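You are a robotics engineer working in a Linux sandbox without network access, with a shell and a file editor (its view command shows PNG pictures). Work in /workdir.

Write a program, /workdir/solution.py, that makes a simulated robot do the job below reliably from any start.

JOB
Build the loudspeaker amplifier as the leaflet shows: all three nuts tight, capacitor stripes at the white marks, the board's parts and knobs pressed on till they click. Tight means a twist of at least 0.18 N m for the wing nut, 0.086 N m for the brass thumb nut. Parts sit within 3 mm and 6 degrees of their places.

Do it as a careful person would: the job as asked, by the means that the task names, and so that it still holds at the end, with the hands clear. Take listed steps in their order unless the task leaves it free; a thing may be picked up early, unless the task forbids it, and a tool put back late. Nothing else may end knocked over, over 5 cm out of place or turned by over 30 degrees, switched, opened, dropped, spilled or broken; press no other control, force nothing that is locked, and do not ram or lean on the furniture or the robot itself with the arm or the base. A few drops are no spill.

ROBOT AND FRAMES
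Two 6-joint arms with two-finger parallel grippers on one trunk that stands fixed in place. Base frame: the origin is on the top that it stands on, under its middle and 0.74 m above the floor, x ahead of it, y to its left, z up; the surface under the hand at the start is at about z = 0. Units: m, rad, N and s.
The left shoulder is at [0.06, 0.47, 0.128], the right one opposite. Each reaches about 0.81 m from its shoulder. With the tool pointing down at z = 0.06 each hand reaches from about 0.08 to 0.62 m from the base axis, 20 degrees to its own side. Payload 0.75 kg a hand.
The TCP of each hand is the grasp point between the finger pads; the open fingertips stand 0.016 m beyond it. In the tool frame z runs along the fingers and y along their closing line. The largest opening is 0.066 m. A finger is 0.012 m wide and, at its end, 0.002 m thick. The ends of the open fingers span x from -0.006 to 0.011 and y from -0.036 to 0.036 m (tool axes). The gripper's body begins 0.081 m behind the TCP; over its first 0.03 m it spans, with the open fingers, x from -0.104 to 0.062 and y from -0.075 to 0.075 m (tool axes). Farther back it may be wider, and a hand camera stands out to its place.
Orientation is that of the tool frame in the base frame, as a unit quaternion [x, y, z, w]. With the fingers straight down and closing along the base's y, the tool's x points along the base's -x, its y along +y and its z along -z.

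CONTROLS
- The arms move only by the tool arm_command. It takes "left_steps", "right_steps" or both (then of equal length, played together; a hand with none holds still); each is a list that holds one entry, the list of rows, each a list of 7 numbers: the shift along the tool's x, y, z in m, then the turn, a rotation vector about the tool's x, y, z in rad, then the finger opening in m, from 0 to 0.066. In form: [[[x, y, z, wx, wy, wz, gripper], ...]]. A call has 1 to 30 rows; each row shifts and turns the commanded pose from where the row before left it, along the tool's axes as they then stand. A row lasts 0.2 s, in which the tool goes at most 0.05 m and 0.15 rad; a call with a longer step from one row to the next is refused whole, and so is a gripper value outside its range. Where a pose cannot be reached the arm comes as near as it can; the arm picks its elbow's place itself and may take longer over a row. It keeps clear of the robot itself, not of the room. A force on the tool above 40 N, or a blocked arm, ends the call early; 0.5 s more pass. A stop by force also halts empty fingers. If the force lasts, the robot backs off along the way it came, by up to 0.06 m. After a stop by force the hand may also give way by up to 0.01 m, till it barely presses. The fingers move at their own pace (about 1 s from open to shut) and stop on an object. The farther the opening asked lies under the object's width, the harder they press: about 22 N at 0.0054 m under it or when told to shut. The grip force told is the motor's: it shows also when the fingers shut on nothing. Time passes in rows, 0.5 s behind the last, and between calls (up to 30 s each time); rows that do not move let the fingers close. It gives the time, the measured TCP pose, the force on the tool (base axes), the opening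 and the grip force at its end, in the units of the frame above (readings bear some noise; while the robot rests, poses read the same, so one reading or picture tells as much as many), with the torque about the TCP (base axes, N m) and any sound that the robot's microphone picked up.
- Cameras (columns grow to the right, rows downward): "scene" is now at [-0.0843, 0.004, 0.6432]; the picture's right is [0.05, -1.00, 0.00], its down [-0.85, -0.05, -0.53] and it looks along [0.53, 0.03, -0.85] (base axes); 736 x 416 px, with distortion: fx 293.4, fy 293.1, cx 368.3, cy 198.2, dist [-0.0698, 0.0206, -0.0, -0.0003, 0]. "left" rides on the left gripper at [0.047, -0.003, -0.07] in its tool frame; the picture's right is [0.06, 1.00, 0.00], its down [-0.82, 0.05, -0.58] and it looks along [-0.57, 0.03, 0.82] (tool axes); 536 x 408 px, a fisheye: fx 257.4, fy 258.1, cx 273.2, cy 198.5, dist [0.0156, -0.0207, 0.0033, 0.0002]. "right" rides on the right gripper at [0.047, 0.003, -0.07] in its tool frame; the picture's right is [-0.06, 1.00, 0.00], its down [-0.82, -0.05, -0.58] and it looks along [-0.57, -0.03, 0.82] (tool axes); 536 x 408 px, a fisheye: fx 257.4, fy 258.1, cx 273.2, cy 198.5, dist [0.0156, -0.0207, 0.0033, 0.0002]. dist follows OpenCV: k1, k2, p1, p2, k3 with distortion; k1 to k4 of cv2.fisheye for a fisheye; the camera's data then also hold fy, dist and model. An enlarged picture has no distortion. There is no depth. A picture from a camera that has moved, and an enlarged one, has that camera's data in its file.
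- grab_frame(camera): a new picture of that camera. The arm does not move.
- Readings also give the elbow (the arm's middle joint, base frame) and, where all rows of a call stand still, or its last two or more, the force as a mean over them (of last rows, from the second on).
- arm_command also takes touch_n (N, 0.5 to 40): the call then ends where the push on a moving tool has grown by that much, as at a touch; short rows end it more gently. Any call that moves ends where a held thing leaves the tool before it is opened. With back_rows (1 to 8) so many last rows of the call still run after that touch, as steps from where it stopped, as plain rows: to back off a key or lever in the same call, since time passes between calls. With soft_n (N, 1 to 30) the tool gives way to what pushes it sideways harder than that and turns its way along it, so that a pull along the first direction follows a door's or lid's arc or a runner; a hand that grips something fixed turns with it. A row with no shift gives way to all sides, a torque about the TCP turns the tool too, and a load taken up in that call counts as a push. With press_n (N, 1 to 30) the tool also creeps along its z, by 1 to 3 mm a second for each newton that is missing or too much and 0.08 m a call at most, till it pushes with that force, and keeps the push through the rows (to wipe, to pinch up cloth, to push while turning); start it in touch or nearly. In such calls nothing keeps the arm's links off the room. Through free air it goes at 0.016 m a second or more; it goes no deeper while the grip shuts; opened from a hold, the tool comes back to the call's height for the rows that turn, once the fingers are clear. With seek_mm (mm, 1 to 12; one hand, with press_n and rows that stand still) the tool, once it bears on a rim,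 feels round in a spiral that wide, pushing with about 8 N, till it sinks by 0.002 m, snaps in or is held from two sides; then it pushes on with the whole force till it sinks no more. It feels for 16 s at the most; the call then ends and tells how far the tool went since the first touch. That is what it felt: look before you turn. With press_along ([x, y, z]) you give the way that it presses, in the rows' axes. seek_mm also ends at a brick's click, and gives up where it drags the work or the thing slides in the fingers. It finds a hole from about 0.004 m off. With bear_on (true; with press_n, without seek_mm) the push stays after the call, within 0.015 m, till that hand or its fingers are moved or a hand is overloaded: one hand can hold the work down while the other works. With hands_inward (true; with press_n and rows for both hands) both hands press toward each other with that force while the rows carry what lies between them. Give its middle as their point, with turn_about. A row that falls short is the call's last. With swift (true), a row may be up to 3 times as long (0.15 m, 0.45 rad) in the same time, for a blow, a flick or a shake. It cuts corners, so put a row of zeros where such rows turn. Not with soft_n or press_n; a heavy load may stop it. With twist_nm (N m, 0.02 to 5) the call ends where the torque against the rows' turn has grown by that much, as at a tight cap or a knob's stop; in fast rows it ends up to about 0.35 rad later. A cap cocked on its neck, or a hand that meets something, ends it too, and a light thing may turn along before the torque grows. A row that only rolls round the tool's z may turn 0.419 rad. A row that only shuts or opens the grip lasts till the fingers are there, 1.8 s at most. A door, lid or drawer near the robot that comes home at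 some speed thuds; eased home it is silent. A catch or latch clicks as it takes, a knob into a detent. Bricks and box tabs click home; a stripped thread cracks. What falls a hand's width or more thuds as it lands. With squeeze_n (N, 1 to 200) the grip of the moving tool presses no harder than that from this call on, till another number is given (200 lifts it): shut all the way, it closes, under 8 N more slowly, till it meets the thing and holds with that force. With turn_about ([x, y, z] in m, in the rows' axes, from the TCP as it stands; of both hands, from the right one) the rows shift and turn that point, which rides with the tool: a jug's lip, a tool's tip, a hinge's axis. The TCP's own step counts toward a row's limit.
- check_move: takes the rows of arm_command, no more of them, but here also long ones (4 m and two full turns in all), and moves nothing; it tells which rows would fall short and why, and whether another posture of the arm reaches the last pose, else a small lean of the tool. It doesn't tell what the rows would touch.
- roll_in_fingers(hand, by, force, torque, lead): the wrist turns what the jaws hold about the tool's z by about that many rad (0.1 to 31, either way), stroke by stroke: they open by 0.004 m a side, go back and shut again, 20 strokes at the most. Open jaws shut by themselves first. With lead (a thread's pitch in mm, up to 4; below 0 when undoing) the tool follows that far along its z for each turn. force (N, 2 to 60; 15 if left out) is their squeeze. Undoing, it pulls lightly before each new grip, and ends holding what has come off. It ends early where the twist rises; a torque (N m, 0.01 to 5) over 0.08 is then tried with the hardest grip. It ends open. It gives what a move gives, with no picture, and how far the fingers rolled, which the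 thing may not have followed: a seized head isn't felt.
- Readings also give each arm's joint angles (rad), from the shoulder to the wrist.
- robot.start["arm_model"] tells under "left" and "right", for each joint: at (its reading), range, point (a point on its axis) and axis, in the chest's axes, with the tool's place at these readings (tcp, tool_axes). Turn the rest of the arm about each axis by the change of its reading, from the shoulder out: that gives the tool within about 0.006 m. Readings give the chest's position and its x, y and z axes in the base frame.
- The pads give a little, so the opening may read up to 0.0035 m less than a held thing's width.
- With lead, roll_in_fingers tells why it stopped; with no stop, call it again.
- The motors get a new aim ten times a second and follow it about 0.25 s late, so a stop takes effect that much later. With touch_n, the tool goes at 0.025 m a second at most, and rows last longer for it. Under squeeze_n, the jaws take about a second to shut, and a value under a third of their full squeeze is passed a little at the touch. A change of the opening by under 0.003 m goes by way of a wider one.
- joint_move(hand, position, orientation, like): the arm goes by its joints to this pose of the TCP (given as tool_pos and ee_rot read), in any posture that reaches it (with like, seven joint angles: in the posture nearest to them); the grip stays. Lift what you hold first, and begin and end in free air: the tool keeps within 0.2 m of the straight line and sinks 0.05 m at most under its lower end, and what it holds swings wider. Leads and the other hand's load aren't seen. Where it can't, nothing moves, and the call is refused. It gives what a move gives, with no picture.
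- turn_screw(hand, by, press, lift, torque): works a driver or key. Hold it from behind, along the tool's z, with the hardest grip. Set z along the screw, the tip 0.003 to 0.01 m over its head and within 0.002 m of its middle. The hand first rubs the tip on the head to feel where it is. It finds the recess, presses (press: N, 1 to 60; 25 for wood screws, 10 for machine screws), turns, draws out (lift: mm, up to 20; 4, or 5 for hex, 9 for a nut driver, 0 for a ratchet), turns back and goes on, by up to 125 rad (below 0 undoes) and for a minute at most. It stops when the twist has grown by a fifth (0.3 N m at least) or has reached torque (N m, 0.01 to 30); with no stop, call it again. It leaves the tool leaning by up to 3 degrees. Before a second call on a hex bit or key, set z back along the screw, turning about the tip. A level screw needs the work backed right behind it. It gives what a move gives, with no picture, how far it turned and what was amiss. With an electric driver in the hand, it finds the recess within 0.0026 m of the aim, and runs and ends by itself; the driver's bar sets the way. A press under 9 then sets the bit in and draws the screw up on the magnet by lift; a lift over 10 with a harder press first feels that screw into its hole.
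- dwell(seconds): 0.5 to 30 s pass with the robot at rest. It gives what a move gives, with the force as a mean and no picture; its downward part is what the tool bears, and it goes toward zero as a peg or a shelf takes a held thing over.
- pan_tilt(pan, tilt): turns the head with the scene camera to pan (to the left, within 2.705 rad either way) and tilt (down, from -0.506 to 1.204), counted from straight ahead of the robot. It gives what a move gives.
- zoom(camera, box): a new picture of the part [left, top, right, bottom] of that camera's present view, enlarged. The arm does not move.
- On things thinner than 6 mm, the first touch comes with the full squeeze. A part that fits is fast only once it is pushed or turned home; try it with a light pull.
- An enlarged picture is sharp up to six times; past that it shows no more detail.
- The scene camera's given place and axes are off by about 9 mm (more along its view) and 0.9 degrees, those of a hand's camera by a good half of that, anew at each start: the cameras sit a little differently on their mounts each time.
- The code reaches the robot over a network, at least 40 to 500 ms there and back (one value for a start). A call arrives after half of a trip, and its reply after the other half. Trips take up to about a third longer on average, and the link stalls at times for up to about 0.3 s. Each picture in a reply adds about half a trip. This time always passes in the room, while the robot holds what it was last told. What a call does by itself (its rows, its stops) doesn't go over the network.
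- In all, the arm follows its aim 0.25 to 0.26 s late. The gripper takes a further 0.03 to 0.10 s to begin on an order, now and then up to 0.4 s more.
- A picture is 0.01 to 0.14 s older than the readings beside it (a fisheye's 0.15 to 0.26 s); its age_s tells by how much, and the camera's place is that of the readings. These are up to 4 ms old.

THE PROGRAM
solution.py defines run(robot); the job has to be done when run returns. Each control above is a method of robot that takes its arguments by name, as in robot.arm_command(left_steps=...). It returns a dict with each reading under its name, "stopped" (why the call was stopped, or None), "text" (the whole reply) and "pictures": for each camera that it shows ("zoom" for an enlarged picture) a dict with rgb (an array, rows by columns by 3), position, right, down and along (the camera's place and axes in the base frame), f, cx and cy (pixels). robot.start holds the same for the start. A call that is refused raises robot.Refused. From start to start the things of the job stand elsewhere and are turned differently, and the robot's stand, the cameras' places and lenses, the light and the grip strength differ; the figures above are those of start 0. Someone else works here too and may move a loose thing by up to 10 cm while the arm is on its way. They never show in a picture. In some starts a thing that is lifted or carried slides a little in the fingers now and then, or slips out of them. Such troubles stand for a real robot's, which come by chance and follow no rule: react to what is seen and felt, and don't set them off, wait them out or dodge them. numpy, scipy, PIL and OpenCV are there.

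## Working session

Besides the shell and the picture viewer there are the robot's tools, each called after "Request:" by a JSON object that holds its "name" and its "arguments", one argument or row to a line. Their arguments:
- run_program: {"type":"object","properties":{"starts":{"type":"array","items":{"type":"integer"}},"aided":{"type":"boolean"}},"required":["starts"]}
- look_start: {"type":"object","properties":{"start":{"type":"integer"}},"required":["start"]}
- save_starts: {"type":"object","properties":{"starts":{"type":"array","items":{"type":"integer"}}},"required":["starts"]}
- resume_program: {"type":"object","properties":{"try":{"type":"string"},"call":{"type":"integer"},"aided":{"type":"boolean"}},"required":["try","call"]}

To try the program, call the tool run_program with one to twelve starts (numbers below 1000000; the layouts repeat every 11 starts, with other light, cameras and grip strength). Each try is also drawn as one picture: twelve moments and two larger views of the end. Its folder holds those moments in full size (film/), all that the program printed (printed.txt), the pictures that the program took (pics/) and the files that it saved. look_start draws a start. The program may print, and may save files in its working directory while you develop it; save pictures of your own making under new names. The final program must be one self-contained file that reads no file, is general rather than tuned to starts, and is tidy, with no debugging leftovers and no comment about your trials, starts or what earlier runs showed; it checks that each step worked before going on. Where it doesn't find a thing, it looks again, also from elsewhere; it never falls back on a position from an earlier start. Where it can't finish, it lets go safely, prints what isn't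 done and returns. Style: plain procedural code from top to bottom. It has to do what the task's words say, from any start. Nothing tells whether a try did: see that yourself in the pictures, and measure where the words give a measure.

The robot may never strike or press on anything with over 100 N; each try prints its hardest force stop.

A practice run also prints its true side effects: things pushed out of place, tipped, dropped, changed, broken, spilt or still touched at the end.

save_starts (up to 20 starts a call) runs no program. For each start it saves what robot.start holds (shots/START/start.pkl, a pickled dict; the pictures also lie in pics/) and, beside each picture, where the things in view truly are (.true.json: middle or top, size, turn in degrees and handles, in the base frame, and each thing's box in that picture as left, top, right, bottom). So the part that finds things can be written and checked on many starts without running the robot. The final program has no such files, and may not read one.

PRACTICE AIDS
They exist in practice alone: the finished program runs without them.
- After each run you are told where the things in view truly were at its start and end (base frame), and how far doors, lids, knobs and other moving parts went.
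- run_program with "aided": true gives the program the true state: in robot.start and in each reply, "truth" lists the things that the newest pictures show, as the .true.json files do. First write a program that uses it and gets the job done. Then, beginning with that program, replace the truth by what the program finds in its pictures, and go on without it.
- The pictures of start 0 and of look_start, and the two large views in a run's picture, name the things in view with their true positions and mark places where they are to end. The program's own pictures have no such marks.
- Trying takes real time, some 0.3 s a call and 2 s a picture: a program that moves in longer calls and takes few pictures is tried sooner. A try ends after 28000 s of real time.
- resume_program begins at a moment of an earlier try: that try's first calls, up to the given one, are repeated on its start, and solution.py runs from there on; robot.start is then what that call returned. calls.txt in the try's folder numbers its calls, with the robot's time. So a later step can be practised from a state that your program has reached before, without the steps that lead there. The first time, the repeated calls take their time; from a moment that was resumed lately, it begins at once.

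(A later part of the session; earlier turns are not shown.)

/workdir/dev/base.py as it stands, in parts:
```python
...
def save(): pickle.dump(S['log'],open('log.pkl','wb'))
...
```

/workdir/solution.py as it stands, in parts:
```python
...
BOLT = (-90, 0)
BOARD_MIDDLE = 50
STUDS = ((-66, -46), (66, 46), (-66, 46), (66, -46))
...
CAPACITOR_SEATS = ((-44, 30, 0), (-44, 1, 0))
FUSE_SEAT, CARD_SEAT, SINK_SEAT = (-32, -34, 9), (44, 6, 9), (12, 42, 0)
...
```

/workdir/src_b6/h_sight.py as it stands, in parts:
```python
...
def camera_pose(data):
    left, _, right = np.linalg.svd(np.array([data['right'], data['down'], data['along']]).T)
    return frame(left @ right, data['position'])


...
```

View /workdir/pics/a.png

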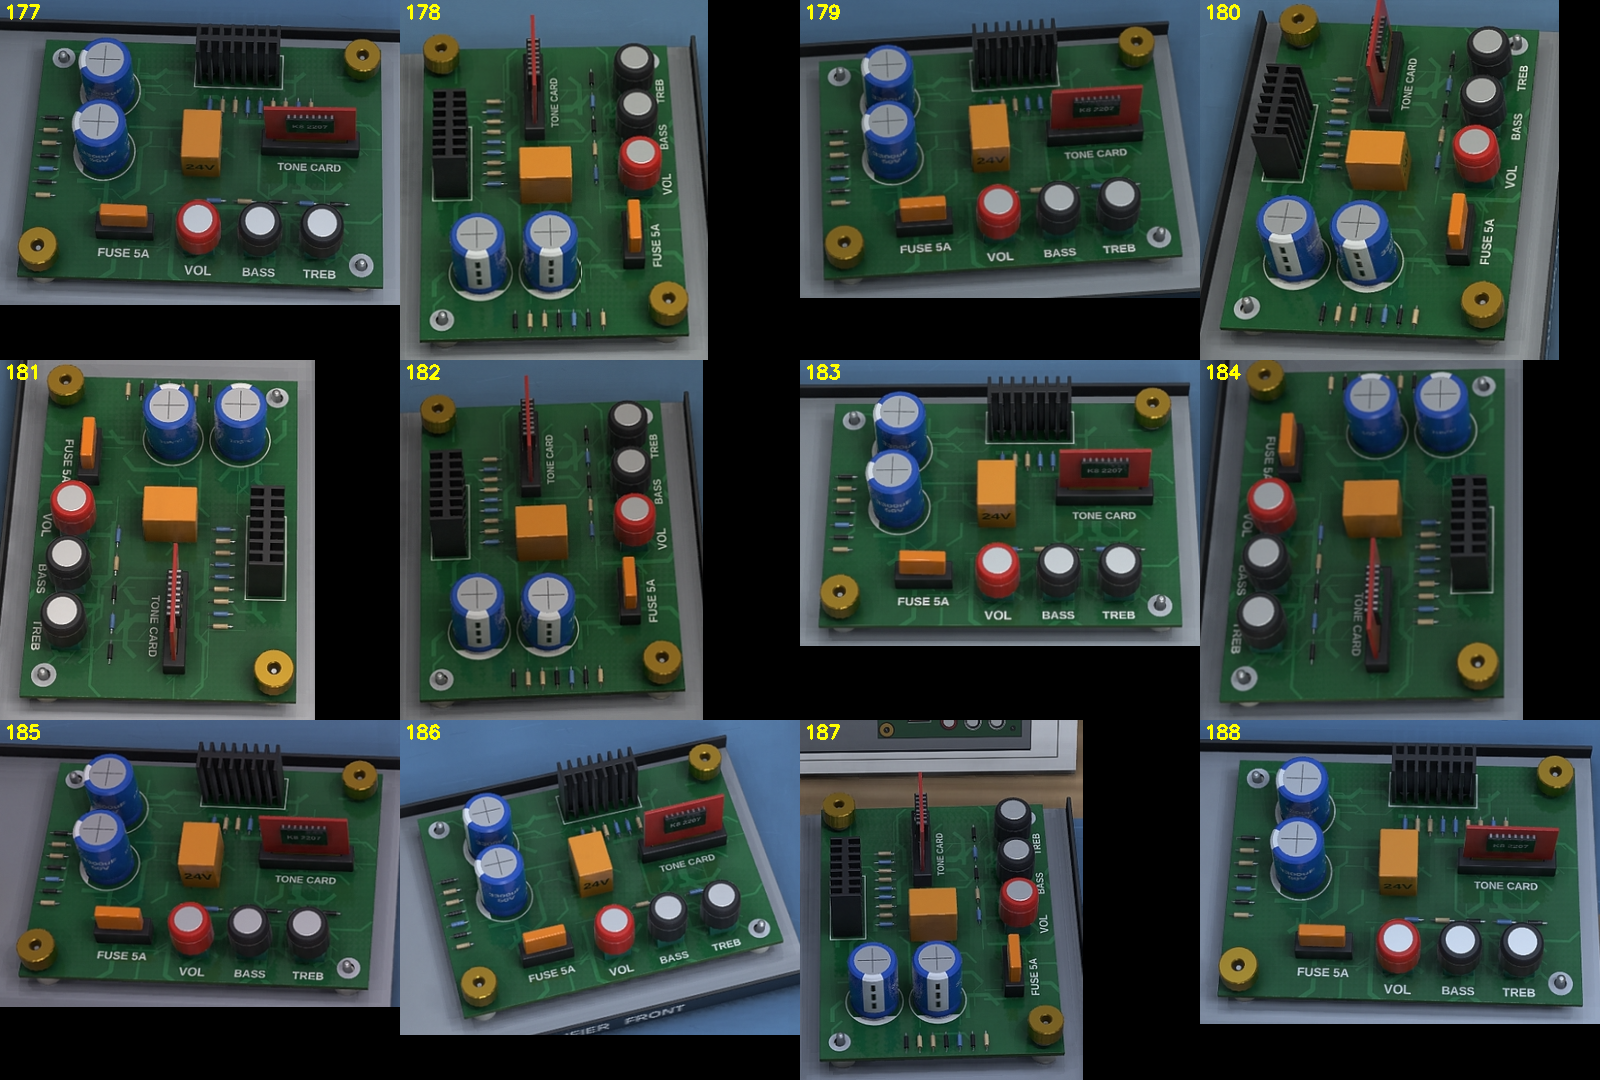

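View /workdir/runs/027_start181/film.png

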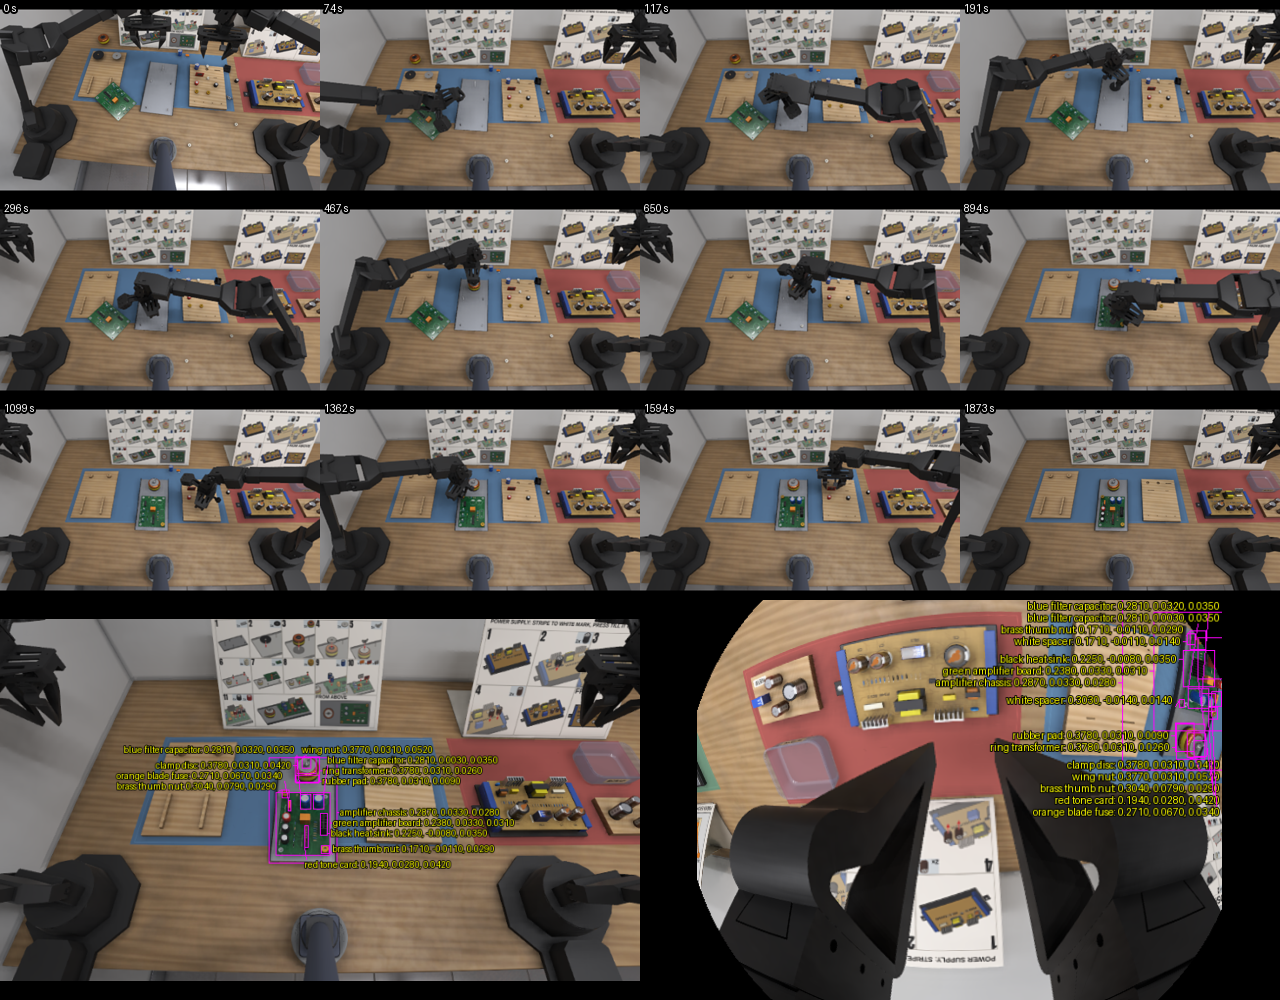

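```bash
cd /workdir && cat > /tmp/m.py <<'EOF'
exec(open('/workdir/solution.py').read())
# true end values (mm, deg) copied from the run's reply: chassis, board, then pad, transformer, disc, wing nut | spacers and thumb nuts | capacitors, sink, card, fuse
D={177:((194,62,-92),(193,12,-92),[(196,151),(197,151),(197,152),(197,152)],[(240,76),(236,-56),(144,-52),(148,79)],[(195,55,-92),(224,55,-92),(235,-2,-92),(198,-32,-92)]),
178:((298,-2,3),(348,0,2),[(209,-7),(209,-6),(208,-6),(208,-7)],[(281,43),(284,-50),(417,-43),(284,-49),(412,49)],[(303,28,2),(304,-1,2),(358,42,-178),(392,7,-178),(317,-35,-178)]),
179:((303,59,-85),(307,10,-85),[(295,149),(295,148),(296,148),(295,148)],[(348,79),(256,70),(268,-61),(360,-53)],[(304,54,-85),(333,56,-85),(350,1,96),(317,-34,-85)]),
180:((288,119,-3),(338,118,-3),[(199,124),(198,124),(199,124),(199,124)],[(402,67),(275,166),(270,74),(407,159)],[(294,121,-3),(296,149,-3),(352,159,177),(382,121,177),(304,85,-3)]),
181:((287,33,179),(238,33,179),[(378,31),(378,31),(378,31),(377,31)],[(171,-11),(303,-14),(172,80),(304,79)],[(281,3,179),(281,32,179),(225,-8,179),(194,28,-1),(271,67,-1)]),
182:((256,17,3),(306,19,3),[(166,12),(166,11),(166,11),(166,11)],[(369,69),(237,62),(242,-30),(374,-23)],[(261,17,3),(260,46,3),(316,62,3),(350,28,4)]),
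183:((269,60,-90),(269,10,-90),[(269,150),(270,150),(269,150),(270,150)],[(314,-57),(315,75),(224,77),(223,-57),(223,76),(315,-56)],[(270,54,-90),(299,53,-90),(311,-2,90),(274,-34,-90)]),
184:((278,83,-180),(228,82,-180),[(368,84),(367,84),(368,83),(368,84)],[(162,36),(161,128),(294,129),(295,37),(293,129)],[(272,52,-180),(272,81,-180),(216,40,-180),(184,76,0)]),
185:((285,149,-92),(284,98,-92),[(287,239),(288,239),(288,239),(288,239)],[(235,35),(327,31),(239,166)],[(286,142,-92),(315,141,-92),(325,85,-92),(288,54,-92),(251,132,-92)]),
186:((293,59,-75),(306,11,-75),[(270,146),(271,146),(271,146),(271,146)],[(334,85),(367,-43),(245,63),(278,-65),(367,-42)],[(296,54,-75),(324,61,-75),(350,10,105),(323,-30,-75)]),
187:((369,-1,1),(418,0,1),[(279,-3),(278,-3),(278,-3),(279,-3)],[(352,44),(486,-45),(354,-48),(484,48)],[(374,29,1),(374,1,1),(429,43,-179),(463,7,-179),(387,-34,-179)]),
188:((198,61,-91),(197,11,-91),[(200,152),(200,150),(199,151),(199,151)],[(242,-56),(151,-55),(152,77),(152,78)],[(200,55,-91),(228,54,-91),(239,-2,-92),(202,-34,-91),(164,44,89)])}
def loc(f,p): a=np.radians(f[2]);return np.array([[np.cos(a),np.sin(a)],[-np.sin(a),np.cos(a)]])@(np.array(p[:2])-f[:2])
def off(f,p,S): return min(norm(loc(f,p)-s[:2]) for s in S)
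for s,(c,b,bolt,studs,on) in D.items():
    seats=[CAPACITOR_SEATS,CAPACITOR_SEATS,[SINK_SEAT],[CARD_SEAT],[FUSE_SEAT]]
    print(s,'bolt %.1f board %.1f studs %.1f pressed %.1f mm, turn %d deg'%(max(off(c,p,[BOLT]) for p in bolt),off(c,b,[(BOARD_MIDDLE,0)]),max(off(c,p,[(BOARD_MIDDLE+x,y) for x,y in STUDS]) for p in studs),
      max(off(b,p,S) for p,S in zip(on,seats)),max([abs(b[2]-c[2])]+[abs((p[2]-b[2]+m/2)%m-m/2) for p,m in zip(on,(360,360,180,180,180))])))
EOF
python3 /tmp/m.py
cat > /tmp/t.py <<'EOF'
import glob,re,pickle,numpy as np
from scipy.spatial.transform import Rotation
R={'wing':[],'thumb':[]}
for d in sorted(glob.glob('/workdir/runs/02[56]_start*')):
    L=open(d+'/notes.txt').read().split('\n');num=lambda l:int(l[1:].split()[0])
    moves=[(num(l),l.split('MOVE ')[1].split()[0]) for l in L if '] MOVE ' in l]+[(99999,'')]
    turns=[(num(l),float(l.split('twist ')[1].split()[0]),float(l.split(' h ')[1].split()[0]),l.endswith('None')) for l in L if '] turn ' in l]
    tw={}
    with open(d+'/log.pkl','rb') as f:
        while True:
            try:e=pickle.load(f)
            except EOFError:break
            if e['what']=='call' and e['control']=='arm_command':
                h='left' if 'left_steps' in e['arguments'] else 'right';rows=np.array(e['arguments'][h+'_steps'][0]);r=e['reply']
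                if abs(rows[:,:5]).max()==0 and rows[-1,6]==0 and (abs(rows[:,5].sum()-0.025)<1e-6 or len(rows)==1):
                    tw[e['n']]=-Rotation.from_quat(r[h+'_ee_rot']).as_matrix()[:,2]@r[h+'_wrist_torque']
    for (a,k),(b,_) in zip(moves,moves[1:]):
        x=[v for n,v in tw.items() if a<n<b];free=[t for n,t,h,ok in turns if a<n<b and ok and h>1.2]
        if k in R and len(x)>=4 and len(free)>2:
            w=4 if k=='wing' else min(8,len(x));R[k].append((np.convolve(x,np.ones(w)/w,'valid').max(),np.mean(free)))
for k,v in R.items():
    v=np.array(v);print(k,len(v),'free-running reading mean %.3f'%v[:,1].mean(),'| held reading min %.3f median %.3f'%(v[:,0].min(),np.median(v[:,0])),'| net lowest',np.sort(v[:,0]-v[:,1])[:6].round(3))
EOF
python3 /tmp/t.py
```

```text
177 bolt 1.5 board 0.7 studs 0.8 pressed 1.1 mm, turn 0 deg
178 bolt 1.1 board 0.6 studs 1.4 pressed 0.7 mm, turn 1 deg
179 bolt 1.1 board 0.9 studs 1.2 pressed 0.7 mm, turn 1 deg
180 bolt 0.9 board 1.6 studs 0.8 pressed 1.3 mm, turn 0 deg
181 bolt 1.1 board 1.3 studs 1.1 pressed 1.2 mm, turn 0 deg
182 bolt 1.3 board 0.6 studs 0.6 pressed 1.2 mm, turn 1 deg
183 bolt 1.0 board 0.0 studs 1.4 pressed 1.0 mm, turn 0 deg
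184 bolt 1.4 board 1.0 studs 1.4 pressed 0.0 mm, turn 0 deg
185 bolt 1.1 board 1.3 studs 0.8 pressed 0.8 mm, turn 0 deg
186 bolt 1.3 board 0.3 studs 1.9 pressed 0.5 mm, turn 0 deg
187 bolt 1.1 board 1.0 studs 1.0 pressed 1.1 mm, turn 0 deg
188 bolt 1.1 board 0.1 studs 1.3 pressed 1.2 mm, turn 1 deg
wing 24 free-running reading mean 0.026 | held reading min 0.298 median 0.313 | net lowest [0.244 0.25  0.252 0.257 0.259 0.267]
thumb 46 free-running reading mean 0.029 | held reading min 0.155 median 0.180 | net lowest [0.108 0.109 0.111 0.117 0.12  0.121]
```

```bash
cd /workdir && python3 - <<'EOF'
import cv2,glob,json,numpy as np
# hidden spacer's stud (true frame, mm) per start; take the last wide hand picture before the board covers it
H={178:(412,49),180:(407,159),181:(304,79),185:(331,163),187:(484,48),188:(244,76)}
C={178:(348,0),180:(338,118),181:(238,33),185:(284,98),187:(418,0),188:(197,11)}
ims=[]
for s,p in H.items():
    fs=sorted(glob.glob('/workdir/runs/027_start%d/pics/*_zoom.png'%s),key=lambda f:int(f.split('/')[-1].split('_')[0]));got=[]
    for f in fs[50:]:
        j=json.load(open(f[:-4]+'.json'));im=None
        def px(q,z):
            v=np.array([q[0]/1e3,q[1]/1e3,z])-j['position'];d=v@j['along'];return np.array([j['cx']+j['f']*(v@j['right'])/d,j['cy']+j['f']*(v@j['down'])/d]),d
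        u,d=px(p,0.014)
        if d<0.03 or d>0.4 or j['f']>700: continue
        im=cv2.imread(f);h=cv2.cvtColor(im,cv2.COLOR_BGR2HSV);g=((abs(h[...,0].astype(int)-72)<18)&(h[...,1]>90)).mean()
        if g>0.3: break
        if 0<u[0]<im.shape[1] and 0<u[1]<im.shape[0]: got.append((f,im,u))
    for f,im,u in got[-2:]:
        cv2.circle(im,tuple(int(x) for x in u),45,(0,255,255),1);k=390/max(im.shape[:2]);im=cv2.resize(im,None,fx=k,fy=k,interpolation=cv2.INTER_AREA)
        c=np.zeros((390,390,3),'u1');c[:im.shape[0],:im.shape[1]]=im[:390,:390];cv2.putText(c,'%d %s'%(s,f.split('/')[-1][:4]),(4,18),0,0.6,(0,255,255),2);ims.append(c)
ims+=[ims[0]*0]*(12-len(ims))
cv2.imwrite('/workdir/pics/a.png',np.vstack([np.hstack(ims[i:i+4]) for i in (0,4,8)]))
EOF
```

```text
(no output)
```

View /workdir/pics/a.png

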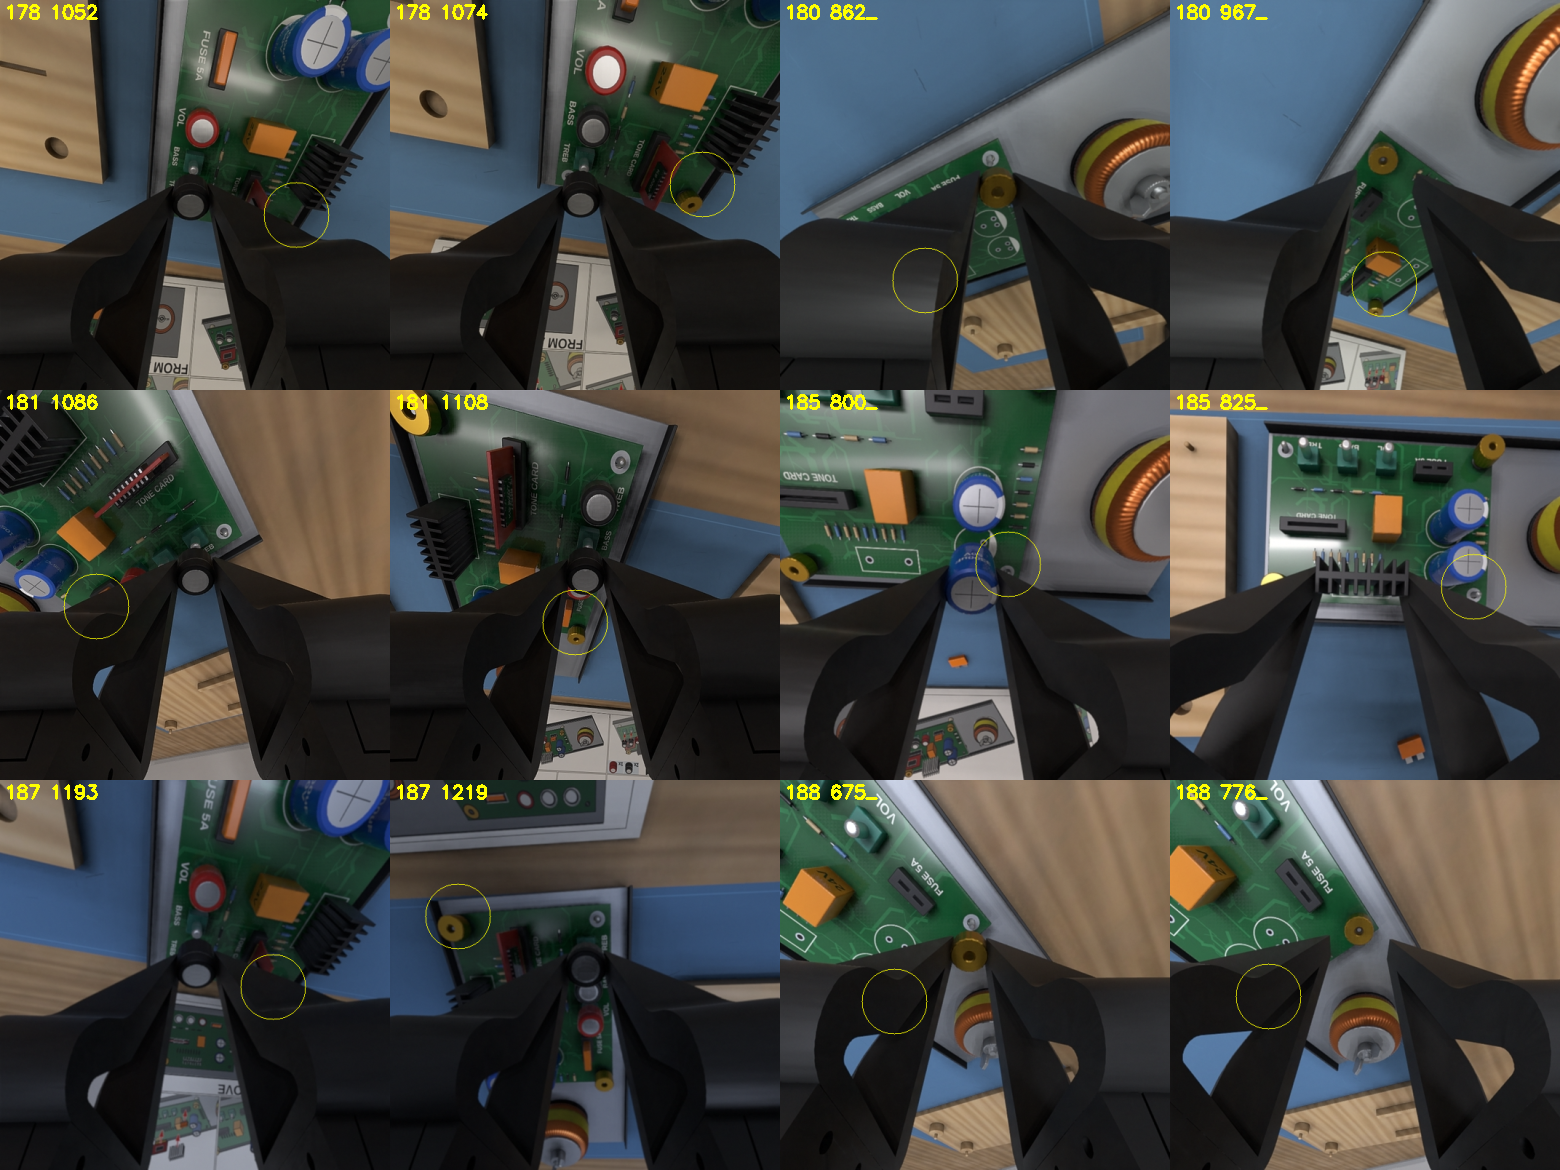

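```bash
cd /workdir && cmp solution.py final_b6.py && echo same && wc -l solution.py && python3 -c "import ast;ast.parse(open('solution.py').read());print('ok')" && ls runs | tail -14 && ls runs/027_start178 && ls runs/027_start178/film && cat runs/027_start178/printed.txt | head -60 && ls runs/027_start178/pics | wc -l
```

```text
same
2313 solution.py
ok
026_start168
026_start176
027_start177
027_start178
027_start179
027_start180
027_start181
027_start182
027_start183
027_start184
027_start185
027_start186
027_start187
027_start188
calls.txt
film
film.png
pics
printed.txt
solution.py
00_0s.png
01_60s.png
02_119s.png
03_201s.png
04_314s.png
05_486s.png
06_677s.png
07_883s.png
08_1096s.png
09_1357s.png
10_1674s.png
11_1980s.png
The wing nut resists a twist of 0.37 N m.
The thumb nut resists a twist of 0.14 N m.
The thumb nut resists a twist of 0.14 N m.
The thumb nut resists a twist of 0.16 N m.
The thumb nut resists a twist of 0.15 N m.
The amplifier is built.
382
```

```bash
cd /workdir && head -5 runs/027_start178/calls.txt | cut -c1-250; wc -l runs/027_start178/calls.txt; ls runs/027_start178/pics | grep png | head -150 | tr '\n' ' '; grep -n "open(\|np.load\|imread\|imwrite\|pickle\|truth" solution.py | head
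```

```text
1 4.5 s arm_command
2 7.5 s arm_command
3 8.9 s pan_tilt
4 9.1 s grab_frame
5 9.6 s zoom
1025 runs/027_start178/calls.txt
000_left.png 000_right.png 000_scene.png 005_scene.png 006_zoom.png 007_zoom.png 008_zoom.png 009_zoom.png 010_zoom.png 011_zoom.png 012_zoom.png 013_zoom.png 014_zoom.png 015_zoom.png 016_zoom.png 017_zoom.png 019_zoom.png 020_zoom.png 021_zoom.png 022_zoom.png 023_zoom.png 024_zoom.png 025_zoom.png 026_zoom.png 030_zoom.png 032_zoom.png 037_zoom.png 040_zoom.png 043_zoom.png 045_zoom.png 048_zoom.png 051_zoom.png 055_zoom.png 059_zoom.png 062_zoom.png 068_zoom.png 071_zoom.png 076_zoom.png 079_zoom.png 081_zoom.png 084_zoom.png 086_zoom.png 089_zoom.png 091_zoom.png 095_zoom.png 097_zoom.png 1000_zoom.png 1001_zoom.png 1014_zoom.png 1015_zoom.png 1017_zoom.png 101_zoom.png 1024_zoom.png 1026_zoom.png 1027_zoom.png 1039_zoom.png 1040_zoom.png 1042_zoom.png 1049_zoom.png 1051_zoom.png 1052_zoom.png 1064_zoom.png 1071_zoom.png 1073_zoom.png 1074_zoom.png 1089_zoom.png 1090_zoom.png 109_zoom.png 111_zoom.png 112_zoom.png 131_zoom.png 132_zoom.png 134_zoom.png 143_zoom.png 146_zoom.png 147_zoom.png 163_zoom.png 164_zoom.png 167_zoom.png 174_zoom.png 177_zoom.png 178_zoom.png 190_zoom.png 191_zoom.png 194_zoom.png 202_zoom.png 204_zoom.png 205_zoom.png 217_zoom.png 218_zoom.png 369_zoom.png 370_zoom.png 372_zoom.png 379_zoom.png 381_zoom.png 382_zoom.png 395_zoom.png 396_zoom.png 399_zoom.png 406_zoom.png 408_zoom.png 409_zoom.png 423_zoom.png 424_zoom.png 427_zoom.png 435_zoom.png 438_zoom.png 439_zoom.png 450_zoom.png 451_zoom.png 463_zoom.png 464_zoom.png 466_zoom.png 475_zoom.png 477_zoom.png 485_zoom.png 487_zoom.png 488_zoom.png 496_zoom.png 499_zoom.png 500_zoom.png 516_zoom.png 517_zoom.png 521_zoom.png 524_zoom.png 531_zoom.png 534_zoom.png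 544_zoom.png 545_zoom.png 549_zoom.png 556_zoom.png 558_zoom.png 559_zoom.png 568_zoom.png 569_zoom.png 579_zoom.png 580_zoom.png 590_zoom.png 591_zoom.png 602_zoom.png 603_zoom.png 693_zoom.png 694_zoom.png 696_zoom.png 703_zoom.png 705_zoom.png 713_zoom.png 714_zoom.png 717_zoom.png 718_zoom.png 
```

```bash
cd /workdir && cat > /tmp/sheet.py <<'E'
import sys,glob,os
from PIL import Image,ImageDraw
s,lo,hi,out=sys.argv[1],int(sys.argv[2]),int(sys.argv[3]),sys.argv[4]
fs=sorted(glob.glob(f'runs/027_start{s}/pics/*_zoom.png'),key=lambda p:int(os.path.basename(p).split('_')[0]))
fs=[f for f in fs if lo<=int(os.path.basename(f).split('_')[0])<=hi]
W=7;w,h=270,205
im=Image.new('RGB',(W*w,((len(fs)+W-1)//W)*h))
d=ImageDraw.Draw(im)
for i,f in enumerate(fs):
    a=Image.open(f).convert('RGB');a.thumbnail((w,h));im.paste(a,((i%W)*w,(i//W)*h))
    d.text(((i%W)*w+3,(i//W)*h+3),os.path.basename(f)[:-9],fill=(255,255,0))
im.save(out)
E
python3 /tmp/sheet.py 178 369 535 pics/a.png
```

```text
(no output)
```

View /workdir/pics/a.png

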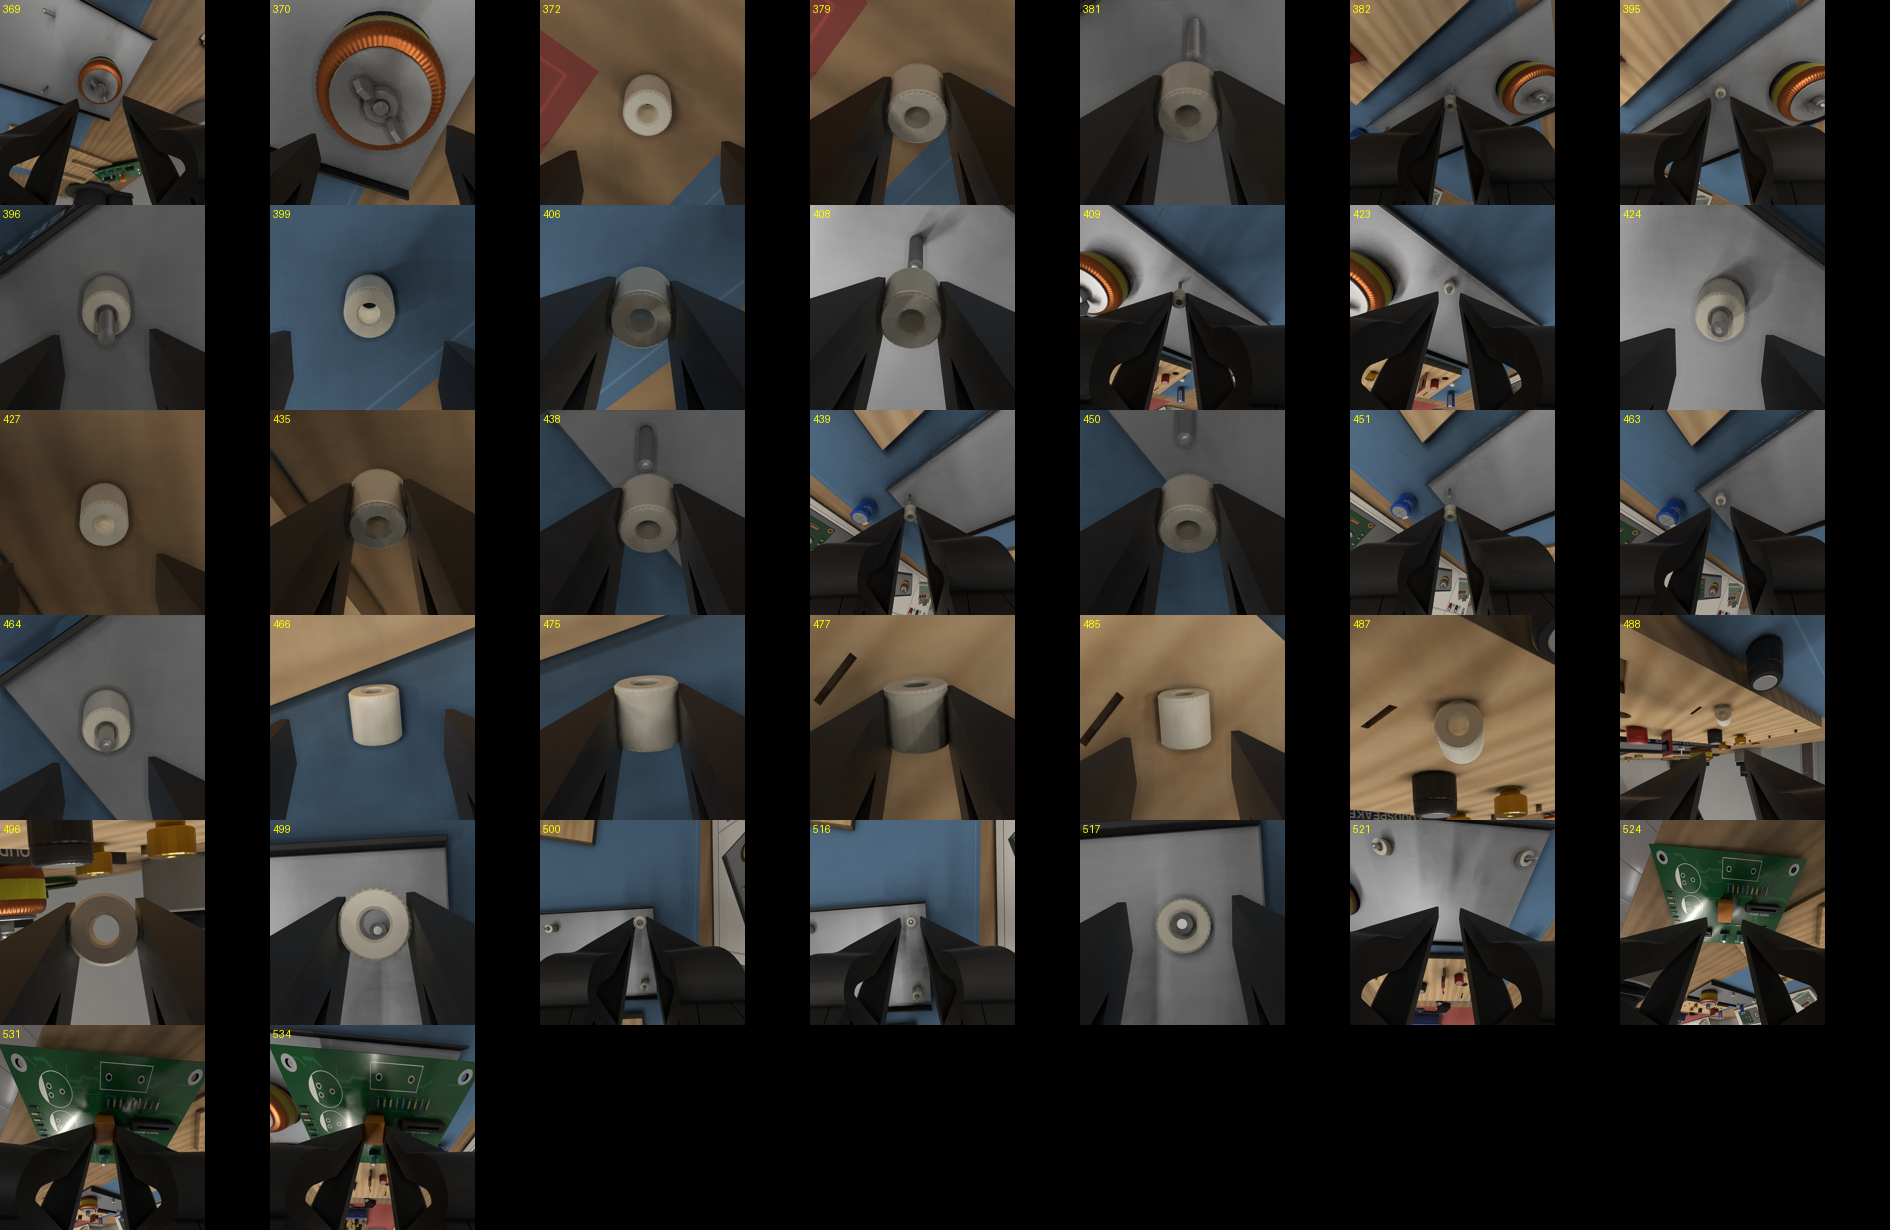

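```bash
cd /workdir && cat > /tmp/sheet2.py <<'E'
import sys,glob,os
from PIL import Image,ImageDraw
for s in [180,181,185,187,188]:
    n=lambda p:int(os.path.basename(p).split('_')[0])
    fs=sorted(glob.glob(f'runs/027_start{s}/pics/*_zoom.png'),key=n)
    k=next(i for i in range(1,len(fs)) if n(fs[i])-n(fs[i-1])>60)
    fs=fs[k:k+54]
    W=9;w,h=205,205
    im=Image.new('RGB',(W*w,((len(fs)+W-1)//W)*h))
    d=ImageDraw.Draw(im)
    for i,f in enumerate(fs):
        a=Image.open(f).convert('RGB');a.thumbnail((w,h));im.paste(a,((i%W)*w,(i//W)*h))
        d.text(((i%W)*w+3,(i//W)*h+3),f'{s}:{n(f)}',fill=(255,255,0))
    im.save(f'pics/sp{s}.png')
E
python3 /tmp/sheet2.py
```

```text
(no output)
```

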